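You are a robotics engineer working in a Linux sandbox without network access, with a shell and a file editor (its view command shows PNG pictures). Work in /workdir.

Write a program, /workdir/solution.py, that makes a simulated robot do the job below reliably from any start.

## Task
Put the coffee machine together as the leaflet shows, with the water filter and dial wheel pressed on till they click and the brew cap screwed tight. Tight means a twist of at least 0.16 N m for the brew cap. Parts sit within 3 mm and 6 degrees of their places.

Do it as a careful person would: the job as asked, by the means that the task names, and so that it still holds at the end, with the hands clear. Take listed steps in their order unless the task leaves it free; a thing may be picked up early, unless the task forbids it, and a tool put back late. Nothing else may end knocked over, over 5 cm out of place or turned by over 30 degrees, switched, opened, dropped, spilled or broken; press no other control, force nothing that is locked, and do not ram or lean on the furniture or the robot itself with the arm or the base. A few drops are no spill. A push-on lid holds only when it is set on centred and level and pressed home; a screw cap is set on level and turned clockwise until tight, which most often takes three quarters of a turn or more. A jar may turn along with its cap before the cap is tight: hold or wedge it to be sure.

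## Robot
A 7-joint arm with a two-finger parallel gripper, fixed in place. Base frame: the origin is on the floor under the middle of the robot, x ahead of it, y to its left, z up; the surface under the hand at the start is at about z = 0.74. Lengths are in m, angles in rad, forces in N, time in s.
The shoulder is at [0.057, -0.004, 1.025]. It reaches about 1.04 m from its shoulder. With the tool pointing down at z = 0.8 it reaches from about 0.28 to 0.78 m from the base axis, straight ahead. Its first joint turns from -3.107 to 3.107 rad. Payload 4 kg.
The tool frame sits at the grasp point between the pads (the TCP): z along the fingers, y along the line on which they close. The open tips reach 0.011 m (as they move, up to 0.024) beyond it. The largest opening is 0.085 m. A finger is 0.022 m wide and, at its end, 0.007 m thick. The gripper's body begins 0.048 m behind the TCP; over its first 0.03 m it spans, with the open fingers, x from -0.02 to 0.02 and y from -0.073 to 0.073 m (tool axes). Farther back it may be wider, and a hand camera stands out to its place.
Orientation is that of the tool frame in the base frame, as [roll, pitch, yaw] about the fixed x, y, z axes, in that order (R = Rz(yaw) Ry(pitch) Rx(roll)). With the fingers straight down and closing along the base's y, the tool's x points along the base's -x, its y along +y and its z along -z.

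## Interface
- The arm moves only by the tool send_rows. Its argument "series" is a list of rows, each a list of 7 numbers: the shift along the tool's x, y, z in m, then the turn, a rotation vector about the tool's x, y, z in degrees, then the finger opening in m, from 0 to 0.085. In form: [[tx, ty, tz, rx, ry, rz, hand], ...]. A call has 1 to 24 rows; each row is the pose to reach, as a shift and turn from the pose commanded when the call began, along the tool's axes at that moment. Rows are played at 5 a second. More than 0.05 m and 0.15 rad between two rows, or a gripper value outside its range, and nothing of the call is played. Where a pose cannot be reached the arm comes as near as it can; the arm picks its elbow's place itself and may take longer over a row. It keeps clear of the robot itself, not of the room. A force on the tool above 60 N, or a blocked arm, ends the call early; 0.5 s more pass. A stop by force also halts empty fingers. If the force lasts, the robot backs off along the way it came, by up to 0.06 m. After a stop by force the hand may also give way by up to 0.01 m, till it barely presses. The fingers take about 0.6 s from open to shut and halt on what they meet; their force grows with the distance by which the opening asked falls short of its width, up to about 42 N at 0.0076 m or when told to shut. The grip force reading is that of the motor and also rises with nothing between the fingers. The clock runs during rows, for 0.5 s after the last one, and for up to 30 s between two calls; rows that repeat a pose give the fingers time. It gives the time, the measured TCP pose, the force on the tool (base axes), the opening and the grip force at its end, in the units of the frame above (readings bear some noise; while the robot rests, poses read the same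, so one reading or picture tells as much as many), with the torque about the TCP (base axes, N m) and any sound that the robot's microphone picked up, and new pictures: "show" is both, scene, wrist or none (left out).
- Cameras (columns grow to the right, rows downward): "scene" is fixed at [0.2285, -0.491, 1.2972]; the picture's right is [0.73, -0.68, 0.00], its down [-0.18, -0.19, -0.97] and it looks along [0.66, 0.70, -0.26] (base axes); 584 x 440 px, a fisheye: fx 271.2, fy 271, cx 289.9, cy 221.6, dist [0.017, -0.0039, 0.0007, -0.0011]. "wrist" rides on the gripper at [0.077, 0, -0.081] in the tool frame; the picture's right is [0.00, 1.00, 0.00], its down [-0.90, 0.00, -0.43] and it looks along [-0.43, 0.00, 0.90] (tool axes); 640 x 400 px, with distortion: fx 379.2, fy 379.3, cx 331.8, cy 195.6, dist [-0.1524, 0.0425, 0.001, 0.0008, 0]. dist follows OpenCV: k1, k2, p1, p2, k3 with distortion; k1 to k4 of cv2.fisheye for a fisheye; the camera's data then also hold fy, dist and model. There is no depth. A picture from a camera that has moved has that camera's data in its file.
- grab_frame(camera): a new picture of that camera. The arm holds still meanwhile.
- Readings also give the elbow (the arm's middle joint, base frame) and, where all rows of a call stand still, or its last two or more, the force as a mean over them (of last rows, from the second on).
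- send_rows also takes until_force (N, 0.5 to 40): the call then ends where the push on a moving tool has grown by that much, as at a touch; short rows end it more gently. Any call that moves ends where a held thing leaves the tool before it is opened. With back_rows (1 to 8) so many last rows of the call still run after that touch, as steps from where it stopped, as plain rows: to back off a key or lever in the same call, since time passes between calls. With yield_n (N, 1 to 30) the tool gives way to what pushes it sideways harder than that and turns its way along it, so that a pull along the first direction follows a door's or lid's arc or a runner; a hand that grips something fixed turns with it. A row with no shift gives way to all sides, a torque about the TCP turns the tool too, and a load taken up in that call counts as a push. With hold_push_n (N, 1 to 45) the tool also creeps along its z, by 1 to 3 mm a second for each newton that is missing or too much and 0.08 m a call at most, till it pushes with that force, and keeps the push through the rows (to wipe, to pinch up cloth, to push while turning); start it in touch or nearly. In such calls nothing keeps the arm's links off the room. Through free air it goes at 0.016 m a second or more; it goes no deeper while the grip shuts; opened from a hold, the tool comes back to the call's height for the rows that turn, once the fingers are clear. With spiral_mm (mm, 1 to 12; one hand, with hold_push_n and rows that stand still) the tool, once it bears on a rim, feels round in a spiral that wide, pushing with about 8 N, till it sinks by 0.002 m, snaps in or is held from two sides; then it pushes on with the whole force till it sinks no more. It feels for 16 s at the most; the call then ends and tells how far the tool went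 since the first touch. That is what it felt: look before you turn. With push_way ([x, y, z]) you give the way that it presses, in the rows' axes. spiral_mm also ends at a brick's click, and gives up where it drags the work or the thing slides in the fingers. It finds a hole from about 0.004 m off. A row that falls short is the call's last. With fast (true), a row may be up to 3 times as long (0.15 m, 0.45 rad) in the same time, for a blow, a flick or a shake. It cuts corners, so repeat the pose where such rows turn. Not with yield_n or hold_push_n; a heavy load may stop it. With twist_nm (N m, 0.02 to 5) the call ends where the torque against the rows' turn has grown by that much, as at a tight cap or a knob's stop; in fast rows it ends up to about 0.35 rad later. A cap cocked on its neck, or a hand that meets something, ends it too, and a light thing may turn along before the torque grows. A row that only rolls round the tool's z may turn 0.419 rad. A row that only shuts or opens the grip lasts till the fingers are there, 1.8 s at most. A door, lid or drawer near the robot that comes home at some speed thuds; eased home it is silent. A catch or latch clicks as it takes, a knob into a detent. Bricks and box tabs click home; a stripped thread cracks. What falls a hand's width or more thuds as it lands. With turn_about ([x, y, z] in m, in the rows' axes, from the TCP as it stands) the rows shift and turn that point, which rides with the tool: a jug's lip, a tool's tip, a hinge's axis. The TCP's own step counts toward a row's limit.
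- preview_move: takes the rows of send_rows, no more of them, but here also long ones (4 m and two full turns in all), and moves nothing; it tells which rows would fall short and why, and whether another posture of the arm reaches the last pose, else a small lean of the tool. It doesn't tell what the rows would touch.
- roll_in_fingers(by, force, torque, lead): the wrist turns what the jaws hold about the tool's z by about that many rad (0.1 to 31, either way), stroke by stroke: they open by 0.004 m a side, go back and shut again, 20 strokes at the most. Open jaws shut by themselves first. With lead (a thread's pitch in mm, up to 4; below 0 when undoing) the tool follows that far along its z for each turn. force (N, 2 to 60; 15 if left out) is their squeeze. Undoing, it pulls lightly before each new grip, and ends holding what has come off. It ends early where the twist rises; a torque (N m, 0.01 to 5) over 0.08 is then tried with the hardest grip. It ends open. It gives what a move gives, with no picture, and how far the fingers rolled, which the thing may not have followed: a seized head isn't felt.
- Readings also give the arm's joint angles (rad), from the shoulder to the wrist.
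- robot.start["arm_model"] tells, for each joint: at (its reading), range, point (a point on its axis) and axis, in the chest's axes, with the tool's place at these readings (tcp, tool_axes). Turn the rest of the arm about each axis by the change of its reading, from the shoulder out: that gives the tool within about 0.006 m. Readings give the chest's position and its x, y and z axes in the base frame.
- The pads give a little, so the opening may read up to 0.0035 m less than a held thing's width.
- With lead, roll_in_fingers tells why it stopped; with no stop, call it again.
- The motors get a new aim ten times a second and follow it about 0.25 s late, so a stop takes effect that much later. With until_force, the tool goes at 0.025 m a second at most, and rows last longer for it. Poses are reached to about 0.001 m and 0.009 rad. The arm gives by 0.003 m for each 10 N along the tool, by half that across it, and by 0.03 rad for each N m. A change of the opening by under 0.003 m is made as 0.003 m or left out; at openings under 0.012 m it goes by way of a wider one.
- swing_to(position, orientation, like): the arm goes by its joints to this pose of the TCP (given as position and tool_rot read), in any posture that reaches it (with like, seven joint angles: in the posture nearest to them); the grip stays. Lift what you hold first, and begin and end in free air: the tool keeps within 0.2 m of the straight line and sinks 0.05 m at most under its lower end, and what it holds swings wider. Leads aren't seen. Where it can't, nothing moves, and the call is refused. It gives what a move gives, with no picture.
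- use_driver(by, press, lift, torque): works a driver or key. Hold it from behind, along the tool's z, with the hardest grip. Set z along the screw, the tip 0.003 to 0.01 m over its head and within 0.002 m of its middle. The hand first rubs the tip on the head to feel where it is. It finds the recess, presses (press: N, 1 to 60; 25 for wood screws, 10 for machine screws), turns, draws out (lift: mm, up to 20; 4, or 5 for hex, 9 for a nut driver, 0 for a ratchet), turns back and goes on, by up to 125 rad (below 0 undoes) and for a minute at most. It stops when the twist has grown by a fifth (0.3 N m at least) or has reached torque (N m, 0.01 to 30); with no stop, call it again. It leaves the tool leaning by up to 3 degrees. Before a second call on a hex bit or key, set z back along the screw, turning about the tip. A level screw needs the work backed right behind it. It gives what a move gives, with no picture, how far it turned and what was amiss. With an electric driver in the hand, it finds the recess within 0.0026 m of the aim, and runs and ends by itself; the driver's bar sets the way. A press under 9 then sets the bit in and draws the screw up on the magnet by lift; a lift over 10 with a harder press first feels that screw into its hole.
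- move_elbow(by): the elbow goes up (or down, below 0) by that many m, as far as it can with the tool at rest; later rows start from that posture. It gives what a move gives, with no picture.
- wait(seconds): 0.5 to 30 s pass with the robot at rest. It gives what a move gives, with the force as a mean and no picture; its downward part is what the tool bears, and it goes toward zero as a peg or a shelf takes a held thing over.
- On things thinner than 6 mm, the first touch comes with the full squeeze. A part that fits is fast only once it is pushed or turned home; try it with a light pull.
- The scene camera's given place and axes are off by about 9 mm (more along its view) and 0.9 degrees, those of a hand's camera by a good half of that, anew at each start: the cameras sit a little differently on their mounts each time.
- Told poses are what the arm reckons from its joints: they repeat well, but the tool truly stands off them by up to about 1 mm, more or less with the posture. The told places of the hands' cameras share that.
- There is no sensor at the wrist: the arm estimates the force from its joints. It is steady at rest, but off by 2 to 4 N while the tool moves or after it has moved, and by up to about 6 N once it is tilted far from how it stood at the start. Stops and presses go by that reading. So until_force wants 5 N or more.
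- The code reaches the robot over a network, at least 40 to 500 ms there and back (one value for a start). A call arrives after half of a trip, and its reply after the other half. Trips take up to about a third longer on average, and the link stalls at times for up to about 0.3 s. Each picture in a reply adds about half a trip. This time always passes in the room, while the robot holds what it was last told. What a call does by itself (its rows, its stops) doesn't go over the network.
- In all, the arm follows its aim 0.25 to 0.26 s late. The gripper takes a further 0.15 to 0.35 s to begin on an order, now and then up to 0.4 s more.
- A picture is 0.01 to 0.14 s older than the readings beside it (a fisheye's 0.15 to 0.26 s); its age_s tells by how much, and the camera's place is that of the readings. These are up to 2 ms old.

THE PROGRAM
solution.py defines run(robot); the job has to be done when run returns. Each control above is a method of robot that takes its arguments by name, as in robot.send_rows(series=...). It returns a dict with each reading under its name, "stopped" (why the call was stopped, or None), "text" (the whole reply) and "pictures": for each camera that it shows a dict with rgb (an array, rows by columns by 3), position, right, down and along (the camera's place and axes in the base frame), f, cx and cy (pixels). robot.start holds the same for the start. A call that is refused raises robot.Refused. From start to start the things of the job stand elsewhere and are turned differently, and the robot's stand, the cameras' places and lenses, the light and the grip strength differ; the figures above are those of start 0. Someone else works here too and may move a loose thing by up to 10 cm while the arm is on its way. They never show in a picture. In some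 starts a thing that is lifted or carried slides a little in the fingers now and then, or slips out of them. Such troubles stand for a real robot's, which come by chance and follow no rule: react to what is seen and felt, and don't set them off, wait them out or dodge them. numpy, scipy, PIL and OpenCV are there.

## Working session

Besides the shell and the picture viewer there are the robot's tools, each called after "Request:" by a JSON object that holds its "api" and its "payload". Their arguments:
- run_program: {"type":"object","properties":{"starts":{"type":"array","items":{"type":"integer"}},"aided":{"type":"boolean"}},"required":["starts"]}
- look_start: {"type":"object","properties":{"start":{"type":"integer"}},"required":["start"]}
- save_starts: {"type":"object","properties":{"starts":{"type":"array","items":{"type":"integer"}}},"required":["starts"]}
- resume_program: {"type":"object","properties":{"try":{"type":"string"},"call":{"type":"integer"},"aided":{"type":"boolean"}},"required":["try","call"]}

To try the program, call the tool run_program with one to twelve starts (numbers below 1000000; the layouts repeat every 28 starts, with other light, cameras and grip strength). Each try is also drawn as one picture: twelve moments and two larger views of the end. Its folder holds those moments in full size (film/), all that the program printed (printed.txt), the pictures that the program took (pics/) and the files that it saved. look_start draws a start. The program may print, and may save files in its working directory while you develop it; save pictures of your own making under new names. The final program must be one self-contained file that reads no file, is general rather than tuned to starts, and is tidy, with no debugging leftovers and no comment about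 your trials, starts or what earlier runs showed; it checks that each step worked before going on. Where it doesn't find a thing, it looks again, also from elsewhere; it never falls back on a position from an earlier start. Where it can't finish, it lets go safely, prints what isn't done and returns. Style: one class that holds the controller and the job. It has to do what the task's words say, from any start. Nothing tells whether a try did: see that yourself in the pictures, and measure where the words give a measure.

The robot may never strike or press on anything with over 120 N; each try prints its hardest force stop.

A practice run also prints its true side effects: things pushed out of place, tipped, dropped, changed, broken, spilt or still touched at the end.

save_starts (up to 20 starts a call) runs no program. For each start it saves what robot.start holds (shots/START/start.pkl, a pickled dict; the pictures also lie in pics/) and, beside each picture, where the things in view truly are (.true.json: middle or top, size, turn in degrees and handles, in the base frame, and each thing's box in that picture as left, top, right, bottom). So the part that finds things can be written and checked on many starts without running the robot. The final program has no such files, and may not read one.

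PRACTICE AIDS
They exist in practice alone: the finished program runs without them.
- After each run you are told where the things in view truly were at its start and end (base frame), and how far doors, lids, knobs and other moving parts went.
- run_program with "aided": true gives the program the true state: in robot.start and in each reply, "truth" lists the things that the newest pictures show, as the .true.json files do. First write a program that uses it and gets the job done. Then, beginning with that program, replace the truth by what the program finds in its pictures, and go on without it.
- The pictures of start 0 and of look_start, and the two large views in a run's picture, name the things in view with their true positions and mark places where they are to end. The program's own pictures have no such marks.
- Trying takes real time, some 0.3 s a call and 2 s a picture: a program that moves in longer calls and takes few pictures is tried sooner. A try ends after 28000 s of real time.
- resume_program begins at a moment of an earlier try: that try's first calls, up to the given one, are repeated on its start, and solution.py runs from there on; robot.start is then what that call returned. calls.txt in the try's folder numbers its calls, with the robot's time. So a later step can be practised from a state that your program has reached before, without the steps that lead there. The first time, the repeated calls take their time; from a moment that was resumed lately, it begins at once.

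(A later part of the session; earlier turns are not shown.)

Request:
{"api": "run_program", "payload": {"starts": [203,199,333,21111,318,335,308,312,320,338], "aided": true}}

```text
start 203: the program ran to its end; ended at 76 s after 37 calls; force stops 0; side effects: none; picture: runs/032_start203/film.png
truly, at the start (base frame, m): coffee machine middle [0.4, 0.4, 0.811], turned -35.0 degrees; capsule bin middle [0.071, 0.603, 0.762], turned 89.0 degrees; drip cup middle [0.212, 0.493, 0.756], turned -143.0 degrees; drip grid middle [0.311, 0.625, 0.747], turned -58.0 degrees; water tank middle [0.697, 0.129, 0.797], turned -10.0 degrees; tank lid middle [0.523, 0.053, 0.752], turned -124.0 degrees; brew chamber middle [0.015, 0.745, 0.764], turned -124.0 degrees; coffee capsule middle [0.136, 0.436, 0.755], turned 168.0 degrees; coffee spout middle [0.458, 0.192, 0.756], turned -53.0 degrees; water filter middle [0.619, 0.298, 0.758], turned -171.0 degrees; brew cap middle [0.168, 0.798, 0.766], turned 126.0 degrees; dial wheel middle [0.28, 0.247, 0.749], turned 76.0 degrees
truly, at the end (base frame, m): coffee machine middle [0.4, 0.4, 0.811], turned -35.0 degrees; capsule bin middle [0.071, 0.603, 0.762], turned 89.0 degrees; drip cup middle [0.212, 0.493, 0.756], turned -143.0 degrees; drip grid middle [0.311, 0.625, 0.747], turned -58.0 degrees; water tank middle [0.697, 0.129, 0.797], turned -10.0 degrees; tank lid middle [0.523, 0.053, 0.752], turned -124.0 degrees; brew chamber middle [0.015, 0.745, 0.764], turned -124.0 degrees; coffee capsule middle [0.136, 0.436, 0.755], turned 168.0 degrees; coffee spout middle [0.458, 0.192, 0.756], turned -53.0 degrees; water filter middle [0.619, 0.298, 0.758], turned -171.0 degrees; brew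 cap middle [0.168, 0.798, 0.766], turned 126.0 degrees; dial wheel middle [0.28, 0.247, 0.749], turned 76.0 degrees

start 199: the program ran to its end; ended at 70 s after 35 calls; force stops 0; side effects: none; picture: runs/032_start199/film.png
truly, at the start (base frame, m): coffee machine middle [0.34, 0.408, 0.811], turned -42.0 degrees; capsule bin middle [0.035, 0.515, 0.762], turned 66.0 degrees; drip cup middle [0.173, 0.49, 0.756], turned -18.0 degrees; drip grid middle [0.0, 0.649, 0.747], turned -34.0 degrees; water tank middle [0.603, 0.398, 0.797], turned -150.0 degrees; tank lid middle [0.688, 0.098, 0.752], turned -179.0 degrees; brew chamber middle [0.285, 0.639, 0.764], turned 101.0 degrees; coffee capsule middle [0.239, 0.708, 0.755], turned -166.0 degrees; coffee spout middle [0.473, 0.28, 0.756], turned -112.0 degrees; water filter middle [0.538, 0.218, 0.758], turned -125.0 degrees; brew cap middle [0.134, 0.631, 0.766], turned -26.0 degrees; dial wheel middle [0.619, 0.274, 0.749], turned -9.0 degrees
truly, at the end (base frame, m): coffee machine middle [0.34, 0.408, 0.811], turned -42.0 degrees; capsule bin middle [0.035, 0.515, 0.762], turned 66.0 degrees; drip cup middle [0.173, 0.49, 0.756], turned -18.0 degrees; drip grid middle [0.0, 0.649, 0.747], turned -34.0 degrees; water tank middle [0.603, 0.398, 0.797], turned -150.0 degrees; tank lid middle [0.688, 0.098, 0.752], turned -179.0 degrees; brew chamber middle [0.285, 0.639, 0.764], turned 101.0 degrees; coffee capsule middle [0.239, 0.708, 0.755], turned -166.0 degrees; coffee spout middle [0.473, 0.28, 0.756], turned -112.0 degrees; water filter middle [0.538, 0.218, 0.758], turned -125.0 degrees; brew cap middle [0.134, 0.631, 0.766], turned -26.0 degrees; dial wheel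 middle [0.619, 0.274, 0.749], turned -9.0 degrees

start 333: the program ran to its end; ended at 74 s after 39 calls; force stops 0; side effects: none; picture: runs/032_start333/film.png
truly, at the start (base frame, m): coffee machine middle [0.53, 0.423, 0.811], turned -123.0 degrees; capsule bin middle [0.293, 0.378, 0.762], turned 130.0 degrees; drip cup middle [0.402, 0.266, 0.756], turned -110.0 degrees; drip grid middle [0.271, 0.593, 0.747], turned 122.0 degrees; water tank middle [0.779, 0.306, 0.797], turned -75.0 degrees; tank lid middle [0.817, 0.185, 0.752], turned 61.0 degrees; brew chamber middle [0.243, 0.698, 0.764], turned 175.0 degrees; coffee capsule middle [0.12, 0.533, 0.755], turned -146.0 degrees; coffee spout middle [0.651, 0.206, 0.756], turned -116.0 degrees; water filter middle [0.721, 0.107, 0.758], turned 168.0 degrees; brew cap middle [0.212, 0.471, 0.766], turned 137.0 degrees; dial wheel middle [0.476, 0.203, 0.749], turned -83.0 degrees
truly, at the end (base frame, m): coffee machine middle [0.53, 0.423, 0.811], turned -123.0 degrees; capsule bin middle [0.293, 0.378, 0.762], turned 130.0 degrees; drip cup middle [0.402, 0.266, 0.756], turned -110.0 degrees; drip grid middle [0.271, 0.593, 0.747], turned 122.0 degrees; water tank middle [0.779, 0.306, 0.797], turned -75.0 degrees; tank lid middle [0.817, 0.185, 0.752], turned 61.0 degrees; brew chamber middle [0.243, 0.698, 0.764], turned 175.0 degrees; coffee capsule middle [0.12, 0.533, 0.755], turned -146.0 degrees; coffee spout middle [0.651, 0.206, 0.756], turned -116.0 degrees; water filter middle [0.721, 0.107, 0.758], turned 168.0 degrees; brew cap middle [0.212, 0.471, 0.766], turned 137.0 degrees; dial wheel middle [0.476, 0.203, 0.749], turned -83.0 degrees

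start 21111: the program ran to its end; ended at 82 s after 35 calls; force stops 0; side effects: none; picture: runs/032_start21111/film.png
truly, at the start (base frame, m): coffee machine middle [0.549, 0.022, 0.811], turned -104.0 degrees; capsule bin middle [0.411, 0.314, 0.762], turned 164.0 degrees; drip cup middle [0.635, 0.34, 0.756], turned -176.0 degrees; drip grid middle [0.433, 0.47, 0.747], turned -127.0 degrees; water tank middle [0.602, -0.2, 0.797], turned -70.0 degrees; tank lid middle [0.483, -0.185, 0.752], turned -155.0 degrees; brew chamber middle [0.33, 0.473, 0.764], turned 108.0 degrees; coffee capsule middle [0.553, 0.34, 0.755], turned 135.0 degrees; coffee spout middle [0.671, -0.293, 0.756], turned -105.0 degrees; water filter middle [0.466, -0.349, 0.758], turned -161.0 degrees; brew cap middle [0.59, 0.236, 0.766], turned -101.0 degrees; dial wheel middle [0.36, -0.037, 0.749], turned 12.0 degrees
truly, at the end (base frame, m): coffee machine middle [0.549, 0.022, 0.811], turned -104.0 degrees; capsule bin middle [0.411, 0.314, 0.762], turned 164.0 degrees; drip cup middle [0.635, 0.34, 0.756], turned -176.0 degrees; drip grid middle [0.433, 0.47, 0.747], turned -127.0 degrees; water tank middle [0.602, -0.2, 0.797], turned -70.0 degrees; tank lid middle [0.483, -0.185, 0.752], turned -155.0 degrees; brew chamber middle [0.33, 0.473, 0.764], turned 108.0 degrees; coffee capsule middle [0.553, 0.34, 0.755], turned 135.0 degrees; coffee spout middle [0.671, -0.293, 0.756], turned -105.0 degrees; water filter middle [0.466, -0.349, 0.758], turned -161.0 degrees; brew cap middle [0.59, 0.236, 0.766], turned -101.0 degrees; dial wheel middle [0.36, -0.037, 0.749], turned 12.0 degrees

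start 318: the program ran to its end; ended at 69 s after 35 calls; force stops 0; side effects: none; picture: runs/032_start318/film.png
truly, at the start (base frame, m): coffee machine middle [0.379, 0.365, 0.811], turned -46.0 degrees; capsule bin middle [0.356, 0.631, 0.762], turned -73.0 degrees; drip cup middle [0.239, 0.58, 0.756], turned -171.0 degrees; drip grid middle [0.457, 0.556, 0.747], turned 162.0 degrees; water tank middle [0.603, 0.428, 0.797], turned 69.0 degrees; tank lid middle [0.537, 0.259, 0.752], turned 162.0 degrees; brew chamber middle [0.006, 0.754, 0.764], turned -40.0 degrees; coffee capsule middle [0.128, 0.713, 0.755], turned 135.0 degrees; coffee spout middle [0.726, 0.182, 0.756], turned -16.0 degrees; water filter middle [0.622, 0.176, 0.758], turned -140.0 degrees; brew cap middle [0.186, 0.472, 0.766], turned -122.0 degrees; dial wheel middle [0.536, 0.132, 0.749], turned -122.0 degrees
truly, at the end (base frame, m): coffee machine middle [0.379, 0.365, 0.811], turned -46.0 degrees; capsule bin middle [0.356, 0.631, 0.762], turned -73.0 degrees; drip cup middle [0.239, 0.58, 0.756], turned -171.0 degrees; drip grid middle [0.457, 0.556, 0.747], turned 162.0 degrees; water tank middle [0.603, 0.428, 0.797], turned 69.0 degrees; tank lid middle [0.537, 0.259, 0.752], turned 162.0 degrees; brew chamber middle [0.006, 0.754, 0.764], turned -40.0 degrees; coffee capsule middle [0.128, 0.713, 0.755], turned 135.0 degrees; coffee spout middle [0.726, 0.182, 0.756], turned -16.0 degrees; water filter middle [0.622, 0.176, 0.758], turned -140.0 degrees; brew cap middle [0.186, 0.472, 0.766], turned -122.0 degrees; dial wheel middle [0.536, 0.132, 0.749], turned -122.0 degrees

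start 335: the program ran to its end; ended at 85 s after 37 calls; force stops 0; side effects: none; picture: runs/032_start335/film.png
truly, at the start (base frame, m): coffee machine middle [0.549, 0.022, 0.811], turned -104.0 degrees; capsule bin middle [0.411, 0.314, 0.762], turned 164.0 degrees; drip cup middle [0.635, 0.34, 0.756], turned -176.0 degrees; drip grid middle [0.433, 0.47, 0.747], turned -127.0 degrees; water tank middle [0.602, -0.2, 0.797], turned -70.0 degrees; tank lid middle [0.483, -0.185, 0.752], turned -155.0 degrees; brew chamber middle [0.33, 0.473, 0.764], turned 108.0 degrees; coffee capsule middle [0.553, 0.34, 0.755], turned 135.0 degrees; coffee spout middle [0.671, -0.293, 0.756], turned -105.0 degrees; water filter middle [0.466, -0.349, 0.758], turned -161.0 degrees; brew cap middle [0.59, 0.236, 0.766], turned -101.0 degrees; dial wheel middle [0.36, -0.037, 0.749], turned 12.0 degrees
truly, at the end (base frame, m): coffee machine middle [0.549, 0.022, 0.811], turned -104.0 degrees; capsule bin middle [0.411, 0.314, 0.762], turned 164.0 degrees; drip cup middle [0.635, 0.34, 0.756], turned -176.0 degrees; drip grid middle [0.433, 0.47, 0.747], turned -127.0 degrees; water tank middle [0.602, -0.2, 0.797], turned -70.0 degrees; tank lid middle [0.483, -0.185, 0.752], turned -155.0 degrees; brew chamber middle [0.33, 0.473, 0.764], turned 108.0 degrees; coffee capsule middle [0.553, 0.34, 0.755], turned 135.0 degrees; coffee spout middle [0.671, -0.293, 0.756], turned -105.0 degrees; water filter middle [0.466, -0.349, 0.758], turned -161.0 degrees; brew cap middle [0.59, 0.236, 0.766], turned -101.0 degrees; dial wheel middle [0.36, -0.037, 0.749], turned 12.0 degrees

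start 308: the program ran to its end; ended at 71 s after 37 calls; force stops 0; side effects: none; picture: runs/032_start308/film.png
truly, at the start (base frame, m): coffee machine middle [0.426, -0.056, 0.811], turned -71.0 degrees; capsule bin middle [0.395, 0.453, 0.762], turned 109.0 degrees; drip cup middle [0.442, 0.184, 0.756], turned -113.0 degrees; drip grid middle [0.448, 0.316, 0.747], turned 79.0 degrees; water tank middle [0.503, -0.27, 0.797], turned 11.0 degrees; tank lid middle [0.47, -0.477, 0.752], turned 119.0 degrees; brew chamber middle [0.612, 0.344, 0.764], turned -76.0 degrees; coffee capsule middle [0.315, 0.149, 0.755], turned 47.0 degrees; coffee spout middle [0.587, -0.385, 0.756], turned 112.0 degrees; water filter middle [0.315, -0.28, 0.758], turned -76.0 degrees; brew cap middle [0.653, 0.116, 0.766], turned 59.0 degrees; dial wheel middle [0.495, -0.387, 0.749], turned 15.0 degrees
truly, at the end (base frame, m): coffee machine middle [0.426, -0.056, 0.811], turned -71.0 degrees; capsule bin middle [0.395, 0.453, 0.762], turned 109.0 degrees; drip cup middle [0.442, 0.184, 0.756], turned -113.0 degrees; drip grid middle [0.448, 0.316, 0.747], turned 79.0 degrees; water tank middle [0.503, -0.27, 0.797], turned 11.0 degrees; tank lid middle [0.47, -0.477, 0.752], turned 119.0 degrees; brew chamber middle [0.612, 0.344, 0.764], turned -76.0 degrees; coffee capsule middle [0.315, 0.149, 0.755], turned 47.0 degrees; coffee spout middle [0.587, -0.385, 0.756], turned 112.0 degrees; water filter middle [0.315, -0.28, 0.758], turned -76.0 degrees; brew cap middle [0.653, 0.116, 0.766], turned 59.0 degrees; dial wheel middle [0.495, -0.387, 0.749], turned 15.0 degrees

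start 312: the program ran to its end; ended at 76 s after 39 calls; force stops 0; side effects: none; picture: runs/032_start312/film.png
truly, at the start (base frame, m): coffee machine middle [0.428, 0.418, 0.811], turned 45.0 degrees; capsule bin middle [0.139, 0.412, 0.762], turned -84.0 degrees; drip cup middle [0.289, 0.658, 0.756], turned -170.0 degrees; drip grid middle [0.095, 0.758, 0.747], turned 78.0 degrees; water tank middle [0.725, 0.426, 0.797], turned 109.0 degrees; tank lid middle [0.454, 0.187, 0.752], turned -39.0 degrees; brew chamber middle [0.191, 0.537, 0.764], turned 135.0 degrees; coffee capsule middle [0.047, 0.647, 0.755], turned 72.0 degrees; coffee spout middle [0.555, 0.278, 0.756], turned 179.0 degrees; water filter middle [0.626, 0.224, 0.758], turned 171.0 degrees; brew cap middle [0.041, 0.508, 0.766], turned -162.0 degrees; dial wheel middle [0.673, 0.119, 0.749], turned 0.0 degrees
truly, at the end (base frame, m): coffee machine middle [0.428, 0.418, 0.811], turned 45.0 degrees; capsule bin middle [0.139, 0.412, 0.762], turned -84.0 degrees; drip cup middle [0.289, 0.658, 0.756], turned -170.0 degrees; drip grid middle [0.095, 0.758, 0.747], turned 78.0 degrees; water tank middle [0.725, 0.426, 0.797], turned 109.0 degrees; tank lid middle [0.454, 0.187, 0.752], turned -39.0 degrees; brew chamber middle [0.191, 0.537, 0.764], turned 135.0 degrees; coffee capsule middle [0.047, 0.647, 0.755], turned 72.0 degrees; coffee spout middle [0.555, 0.278, 0.756], turned 179.0 degrees; water filter middle [0.626, 0.224, 0.758], turned 171.0 degrees; brew cap middle [0.041, 0.508, 0.766], turned -162.0 degrees; dial wheel middle [0.673, 0.119, 0.749], turned 0.0 degrees

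start 320: the program ran to its end; ended at 74 s after 37 calls; force stops 0; side effects: none; picture: runs/032_start320/film.png
truly, at the start (base frame, m): coffee machine middle [0.479, 0.367, 0.811], turned -145.0 degrees; capsule bin middle [0.005, 0.613, 0.762], turned -114.0 degrees; drip cup middle [0.41, 0.622, 0.756], turned 150.0 degrees; drip grid middle [0.113, 0.67, 0.747], turned -100.0 degrees; water tank middle [0.634, 0.115, 0.797], turned -168.0 degrees; tank lid middle [0.74, 0.367, 0.752], turned 122.0 degrees; brew chamber middle [0.248, 0.737, 0.764], turned 36.0 degrees; coffee capsule middle [0.236, 0.433, 0.755], turned -178.0 degrees; coffee spout middle [0.29, 0.262, 0.756], turned -13.0 degrees; water filter middle [0.661, 0.233, 0.758], turned 138.0 degrees; brew cap middle [0.249, 0.618, 0.766], turned -69.0 degrees; dial wheel middle [0.482, 0.107, 0.749], turned -61.0 degrees
truly, at the end (base frame, m): coffee machine middle [0.479, 0.367, 0.811], turned -145.0 degrees; capsule bin middle [0.005, 0.613, 0.762], turned -114.0 degrees; drip cup middle [0.41, 0.622, 0.756], turned 150.0 degrees; drip grid middle [0.113, 0.67, 0.747], turned -100.0 degrees; water tank middle [0.634, 0.115, 0.797], turned -168.0 degrees; tank lid middle [0.74, 0.367, 0.752], turned 122.0 degrees; brew chamber middle [0.248, 0.737, 0.764], turned 36.0 degrees; coffee capsule middle [0.236, 0.433, 0.755], turned -178.0 degrees; coffee spout middle [0.29, 0.262, 0.756], turned -13.0 degrees; water filter middle [0.661, 0.233, 0.758], turned 138.0 degrees; brew cap middle [0.249, 0.618, 0.766], turned -69.0 degrees; dial wheel middle [0.482, 0.107, 0.749], turned -61.0 degrees

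start 338: the program ran to its end; ended at 79 s after 37 calls; force stops 0; side effects: none; picture: runs/032_start338/film.png
truly, at the start (base frame, m): coffee machine middle [0.463, -0.083, 0.811], turned -90.0 degrees; capsule bin middle [0.346, 0.097, 0.762], turned 118.0 degrees; drip cup middle [0.611, 0.341, 0.756], turned -16.0 degrees; drip grid middle [0.388, 0.228, 0.747], turned -20.0 degrees; water tank middle [0.599, -0.312, 0.797], turned -5.0 degrees; tank lid middle [0.58, -0.417, 0.752], turned 150.0 degrees; brew chamber middle [0.692, -0.053, 0.764], turned 136.0 degrees; coffee capsule middle [0.31, 0.273, 0.755], turned 119.0 degrees; coffee spout middle [0.306, -0.105, 0.756], turned 14.0 degrees; water filter middle [0.632, -0.18, 0.758], turned -96.0 degrees; brew cap middle [0.554, 0.16, 0.766], turned 59.0 degrees; dial wheel middle [0.337, -0.334, 0.749], turned -116.0 degrees
truly, at the end (base frame, m): coffee machine middle [0.463, -0.083, 0.811], turned -90.0 degrees; capsule bin middle [0.346, 0.097, 0.762], turned 118.0 degrees; drip cup middle [0.611, 0.341, 0.756], turned -16.0 degrees; drip grid middle [0.388, 0.228, 0.747], turned -20.0 degrees; water tank middle [0.599, -0.312, 0.797], turned -5.0 degrees; tank lid middle [0.58, -0.417, 0.752], turned 150.0 degrees; coffee capsule middle [0.31, 0.273, 0.755], turned 119.0 degrees; coffee spout middle [0.306, -0.105, 0.756], turned 14.0 degrees; water filter middle [0.632, -0.18, 0.758], turned -96.0 degrees; brew cap middle [0.554, 0.16, 0.766], turned 59.0 degrees; dial wheel middle [0.337, -0.334, 0.749], turned -116.0 degrees
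```

```bash
cd /workdir; for d in runs/032_*; do echo "== $d"; grep -E 'machine|survey|table|TROUBLE' $d/log.txt | cut -c1-200; grep '  at ' $d/log.txt | python3 -c "
import sys,re
o=[]
for l in sys.stdin:
    m=re.search(r'at (.*) \[(.*)\]',l); v=[float(x) for x in m.group(2).split()]
    if max(map(abs,v))>3: o.append((m.group(1),v))
print('   >3mm',o)"; done
```

```text
== runs/032_start199
  18    33 machine [340.8 408.3 740.0][0.0 0.0 -42.1] err [0.4 0.8 0.0][0.0 0.0 -0.1] mount [1.9 -3.6 -9.1][-0.7 -0.1 0.1]
  35    70 survey missing []
  35    70 table [4.67328    0.21385622 0.44340825]
   >3mm []
== runs/032_start203
  20    38 machine [401.6 398.8 740.0][0.0 0.0 -34.8] err [2.0 -0.1 0.0][0.0 0.0 0.2] mount [-4.4 4.6 -1.4][-0.3 0.3 0.1]
  37    75 survey missing []
  37    75 table [4.943548   0.04915249 0.20242977]
   >3mm []
== runs/032_start21111
  18    39 machine [548.6 22.4 740.0][-0.0 -0.0 -104.6] err [-0.3 -0.5 0.0][0.0 0.0 -0.6] mount [0.5 6.9 1.5][-0.0 -0.1 0.9]
  35    81 survey missing []
  35    81 table [4.796921   0.21256828 0.41668904]
   >3mm []
== runs/032_start308
  20    36 machine [427.0 -57.4 740.0][0.0 0.0 -71.1] err [1.6 0.5 0.0][0.0 0.0 -0.1] mount [0.3 -1.0 -1.3][-0.2 -0.2 0.5]
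  37    71 survey missing []
  37    71 table [4.625858   0.20249987 0.43893504]
   >3mm []
== runs/032_start312
  22    39 machine [428.7 418.4 740.0][0.0 0.0 45.9] err [0.7 -0.2 0.0][0.0 0.0 0.9] mount [-2.6 -3.3 3.4][-0.6 0.5 0.2]
  39    76 survey missing []
  39    76 table [4.9530764  0.17957485 0.43528795]
   >3mm []
== runs/032_start318
  18    32 machine [379.1 364.2 740.0][0.0 0.0 -46.9] err [0.7 -0.5 0.0][0.0 0.0 -0.9] mount [-0.0 -3.9 1.5][0.3 -0.2 0.8]
  35    69 survey missing []
  35    69 table [4.770519   0.19679761 0.39705372]
   >3mm []
== runs/032_start320
  20    35 machine [480.0 366.6 740.0][-0.0 -0.0 -145.6] err [-0.6 0.9 0.0][0.0 0.0 -0.6] mount [-1.7 -2.3 6.1][0.2 0.0 0.4]
  37    73 survey missing []
  37    73 table [4.7804537  0.03569305 0.2348218 ]
   >3mm [('brew chamber', [3.1, 0.2, 0.0])]
== runs/032_start333
  22    38 machine [530.4 423.7 740.0][-0.0 -0.0 -123.4] err [-0.8 -0.0 0.0][0.0 0.0 -0.4] mount [2.8 1.2 -0.3][-0.0 -0.6 0.4]
  39    73 survey missing []
  39    73 table [4.8040204  0.22264242 0.41739523]
   >3mm []
== runs/032_start335
  20    43 machine [549.5 22.9 740.0][-0.0 -0.0 -104.4] err [-1.0 0.3 0.0][0.0 0.0 -0.4] mount [0.7 3.3 2.8][-0.0 -0.0 0.2]
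  37    84 survey missing []
  37    84 table [4.7780094  0.19215333 0.45161605]
   >3mm []
== runs/032_start338
  20    40 machine [461.4 -83.0 740.0][-0.0 -0.0 -90.5] err [0.0 -1.6 0.0][0.0 0.0 -0.5] mount [0.0 2.8 -5.8][-0.6 0.0 -0.5]
  37    78 survey missing []
  37    78 table [4.667503   0.10454154 0.25793827]
   >3mm []
```

```bash
cd /workdir; sed -n 272,430p sol.py
```

```text
    part("capsule bin",
         [loft("grey", [(0, 28.1, 37.9, 5), (44.4, 28.1, 37.9, 5), (44.4, 25.2, 35, 1), (3, 25.2, 35, 1)],
               at=(0, 5.6, 0), wall=3),
          loft("steel", [(32, 11.8, 5.7, 1.5), (41.6, 11.8, 5.7, 1.5)], at=(0, -37.9, 0))],
         seat=(-52.4, 9.3, 28), way=[(0, -98, 0.8), (0, -81, 0.8), (0, -34, 0.8)], turns=1, finish="push",
         grips=[((0, -25, 30), "x", 56.2, 0), ((0, 5, 26), "x", 56.2, 0.3),
                ((0, 42, 36), "y", 3, 1.5), ((0, -30.8, 41), "y", 3, 3)]),
    part("drip cup",
         [loft("black", [(0, 29.1, 40.1, 4), (31.4, 29.1, 40.1, 4), (31.4, 26.2, 37.2, 1), (3, 26.2, 37.2, 1)],
               wall=3)],
         seat=(-52.4, -67.4, 7.2), way=[(0, -22, 28), (0, -22, 12), (0, 0, 11), (0, 0, 0)], turns=2,
         grips=[((0, y, 22), "x", 58.2, abs(y) / 50) for y in (-26, -13, 0, 13, 26)]
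         + [((0, 0, 20), "y", 80.2, 1.5), ((0, 38.6, 24), "y", 3, 1.5)]),
    part("drip grid",
         [loft("steel", [(6, 28.8, 39.8, 4), (14.2, 28.8, 39.8, 4)]), loft("black", [(0, 25, 36, 1), (6, 25, 36, 1)])]
         + [mark([(14.9, 19, 1.4), (14.8, 19, 1.4)], at=(0, 8 * k - 28, 0)) for k in range(8)],
         seat=(-52.4, -67.4, 33), way=[(0, -22, 26), (0, -22, 9), (0, 0, 9), (0, 0, 1.5)], turns=2,
         grips=[((0, y, 6.5), "x", 57.8, abs(y) / 25) for y in range(-24, 25, 8)] + [((0, 0, 6.5), "y", 79.8, 1.5)]),
    part("dial wheel",
         [loft("steel", [(11, 4.3), (1.2, 4.3), (0, 5.5), (0, 16.1), (16.8, 16.1), (19, 14.1)])]
         + [mark([(1.2, 4.3), (0, 5.5)])] * 3,  # only the socket tells its faces apart
         seat=(62.9, -56.3, 30), way=down(30, 15, 0), turns=0, finish="click", grips=[((0, 0, 8), "x", 32.2, 0)]),
    part("water tank",
         [loft("clear", [(0, 42.6, 29, 3.6), (114.8, 42.6, 29, 3.6), (114.8, 40, 26.4, 1), (114, 40, 26.4, 1)],
               ends=(False, False), wall=3)]
         + [mark([(12, radius), (11.9, radius)]) for radius in (6.3, 10.5)],
         seat=(59, 72, 7.2), way=down(28, 11, 0), turns=2,
         grips=[((x, 0, 94), "y", 58, abs(x) / 40) for x in (-15, 0, 15)] + [((41.3, 0, 106), "x", 2.6, 1.5)]),
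    part("water filter",
         [loft("white", [(0, 17.5), (0.5, 18), (50, 18), (54, 15)]), loft("blue", [(54, 6.9), (98.6, 6.9)])],
         seat=(59, 72, 11), way=down(127, 14, 0), turns=0, finish="click",
         grips=[((0, 0, 90), "x", 13.8, 0), ((0, 0, 36), "x", 36, 0), ((0, 0, 12), "x", 36, 2)]),
    part("tank lid",
         [loft("black", [(6.3, 42.6, 29.1, 4.3), (10, 42.6, 29.1, 4.3)]),
          loft("black", [(0, 39.6, 26.1, 1), (6.3, 39.6, 26.1, 1)]),
          loft("black", [(10, 20.1, 7.1, 4.5), (23.1, 20.1, 7.1, 4.5), (25.2, 18, 5, 2.4)])],
         seat=(59, 72, 116), way=down(24, 9, 0), turns=2,
         grips=[((0, 0, 16), "y", 14.2, 0), ((0, 0, 16), "x", 40.2, 0.7), ((0, 0, 6.5), "y", 58.2, 2)]),
    part("brew chamber",
         [loft("gold", [(0, 21.1), (0.9, 22), (48, 22), (48, 18.2), (46.5, 16.6), (30, 16.6)])],
         seat=(-52.4, 70.1, 110.5), way=down(50, 35, 0), turns=0,
         grips=[((0, 0, 38), "x", 44, 0), ((0, 0, 26), "x", 44, 0), ((0, 0, 12), "x", 44, 2)]),
    part("coffee capsule",
         [loft("purple", [(0, 15.1), (0.9, 16), (21.2, 16), (27.1, 13.6), (30, 6)])],
         seat=(-52.4, 70.1, 145), way=down(32, 17, 2.5), turns=0, grips=[((0, 0, 14), "x", 32, 0)]),
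    part("brew cap",
         [loft("black", [(0, 29), (44, 29)]), loft("steel", [(44, 30.1), (45, 30.1), (50.2, 26), (52, 10)])],
         seat=(-52.4, 70.1, 135), way=down(45, 11, 0), turns=0, finish="screw", grips=[((0, 0, 30), "x", 59, 0)]),
    part("coffee spout",
         [loft("steel", [(17, 12.1, 39.2, 6.4), (31, 12.1, 39.2, 6.4), (32, 11.1, 38.2, 5.4)]),
          loft("steel", [(0, 6, 6), (0.7, 6.7, 6.7), (17, 6.7, 6.7)], at=(0, 27.1, 0)),
          loft("black", [(0, 7.4), (8, 8.8), (17, 8.8)], at=(0, -27.2, 0))],
         seat=(-52.3, -33, 118), way=down(35, 20, 0), turns=1,
         grips=[((0, y, 23), "x", 24.2, abs(y - 24) / 30) for y in (-12, 0, 12, 24)] + [((0, 0, 23), "y", 78.4, 1.5)]),
]


# ---------------------------------------------------------------- pictures

COLOURS = {  # ranges of brightness, red - green and yellow - blue, as logarithms relative to the table
    "table": ((-0.6, 0.3), (-0.03, 0.04), (-0.05, 0.09)),
    "black": ((-4.0, -0.6), (-0.13, 0.05), (-0.3, 0.08)),
    "grey": ((-1.9, -0.2), (-0.14, 0.0), (-0.3, 0.0)),
    "steel": ((-0.7, 1.0), (-0.15, 0.02), (-0.32, 0.0)),
    "white": ((-0.3, 0.6), (-0.12, -0.02), (-0.26, -0.06)),
    "clear": ((-0.7, -0.05), (-0.3, -0.04), (-0.4, -0.05)),
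    "blue": ((-1.2, 0.1), (-0.9, -0.18), (-1.2, -0.35)),
    "gold": ((-1.8, 0.6), (0.03, 0.4), (0.3, 2.0)),
    "purple": ((-1.6, 0.4), (0.08, 0.8), (-1.0, -0.12)),
    "red": ((-2.2, 0.1), (0.22, 1.8), (-0.1, 0.7)),
}
USUAL_TABLE = np.float32([4.8, 0.13, 0.32])  # serves only until the machine is found


def likeness(colours, name):
    """One for colours in the range of that name, falling to zero outside it."""
    low, high = np.float32(COLOURS[name]).T
    beyond = np.maximum(np.maximum(low - colours, colours - high), 0) / np.float32([0.2, 0.025, 0.04])
    return np.exp(-(beyond ** 2).sum(-1))


def table_colour(colours, guess):
    """The commonest colour near the guess."""
    colours = colours[::4, ::4].reshape(-1, 3)
    for width in (2, 1.5, 1, 1):
        near = norm((colours - guess) / (0.5, 0.04, 0.06), axis=1) < width
        if near.mean() > 0.04:
            guess = np.median(colours[near], 0)
    return guess


def project(view, points):
    """Pixels of points given in the camera's axes."""
    x, y = np.moveaxis(np.clip(points[..., :2] / np.maximum(points[..., 2:], MM), -1.5, 1.5), -1, 0)
    k1, k2, p1, p2, k3 = view.dist
    r = x * x + y * y
    gain = 1 + r * (k1 + r * (k2 + r * k3))
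    bent = np.stack([x * gain + 2 * p1 * x * y + p2 * (r + 2 * x * x),
                     y * gain + p1 * (r + 2 * y * y) + 2 * p2 * x * y], -1)
    return bent * view.focal + view.centre


def sample(image, pixels):
    """The image at these pixels ([row, column, 2] or a list of them); zero outside."""
    if pixels.ndim == 2:
        return sample(image, pixels[None])[0] if len(pixels) else image[0, :0]
    return cv2.remap(image, pixels.astype(np.float32), None, cv2.INTER_LINEAR)


def doubled(directions):
    """Directions with their angles doubled, so that opposite ones become the same."""
    x, y = np.moveaxis(directions, -1, 0)
    return np.stack([x * x - y * y, 2 * x * y], -1)


def edge_field(tone, faint):
    """For each pixel the doubled normal of its edge; short where that is faint or as soft as a shadow."""
    x, y = cv2.Sobel(tone, -1, 1, 0, scale=1 / 8), cv2.Sobel(tone, -1, 0, 1, scale=1 / 8)
    xx, yy, xy = (cv2.transform(a * b, np.ones((1, 3))) for a, b in ((x, x), (y, y), (x, y)))
    slope = np.sqrt(xx + yy) + 1e-6
    weight = np.clip(2.5 - 2.2 * cv2.GaussianBlur(slope, (0, 0), 2) / slope, 0, 1) / (xx + yy + faint ** 2)
    return cv2.merge([(xx - yy) * weight, 2 * xy * weight])


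def camera_pose(picture):
    axes = np.column_stack([picture[name] for name in ("right", "down", "along")])
    return frame(picture["position"], Rotation.from_matrix(axes).as_matrix())


def view_from(picture, opening, camera):
    """A picture made ready for matching. The fingers are blanked out if their opening is given."""
    rgb = picture["rgb"].astype(np.float32)
    tone = cv2.GaussianBlur(np.log(rgb + 40), (0, 0), 0.6)
    colour = np.log(cv2.GaussianBlur(rgb, (0, 0), 1.2) + 6) @ OPPONENTS
    zero = np.float32([table_colour(colour, camera.table)[0], *camera.table[1:]])
    tool = camera_pose(picture) @ inverse(camera.told)
    view = Bag(picture=picture, opening=opening, tool=tool, from_base=inverse(tool @ camera.mount),
               zero=zero, colour=colour - zero, tone=tone,
               faint=2 * float(np.median(norm(tone[:, 2:] - tone[:, :-2], axis=2))) + 0.01, dist=picture["dist"],
               focal=np.array([picture["f"], picture["fy"]]), centre=np.array([picture["cx"], picture["cy"]]),
               free=np.pad(np.ones((rgb.shape[0] - 10, rgb.shape[1] - 10), np.float32), 5))
    if opening is not None:
        for corners in project(view, apply(inverse(camera.mount), finger_faces(opening))):
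            cv2.fillConvexPoly(view.free, corners.round().astype(np.int32), 0)
    view.free = cv2.erode(view.free, np.ones((5, 5)))
    view.edges = edge_field(tone, view.faint) * view.free[..., None]
    return view


def hidden(points, faces):
    """Which points lie behind one of the triangles, all in the camera's axes."""
    a, b, c = faces.transpose(1, 0, 2)
    planes = np.cross(a, b), np.cross(b, c), np.cross(c, a)
    volume = (a * planes[1]).sum(1)
    u, v, w = (np.float32(points) @ np.float32(plane.T * np.sign(volume)) for plane in planes)
    nearer = np.float32(1 - 0.8 * MM / norm(points, axis=1, keepdims=True))
    return ((np.minimum(np.minimum(u, v), w) >= 0) & (np.float32(np.abs(volume)) < nearer * (u + v + w))).any(1)
```

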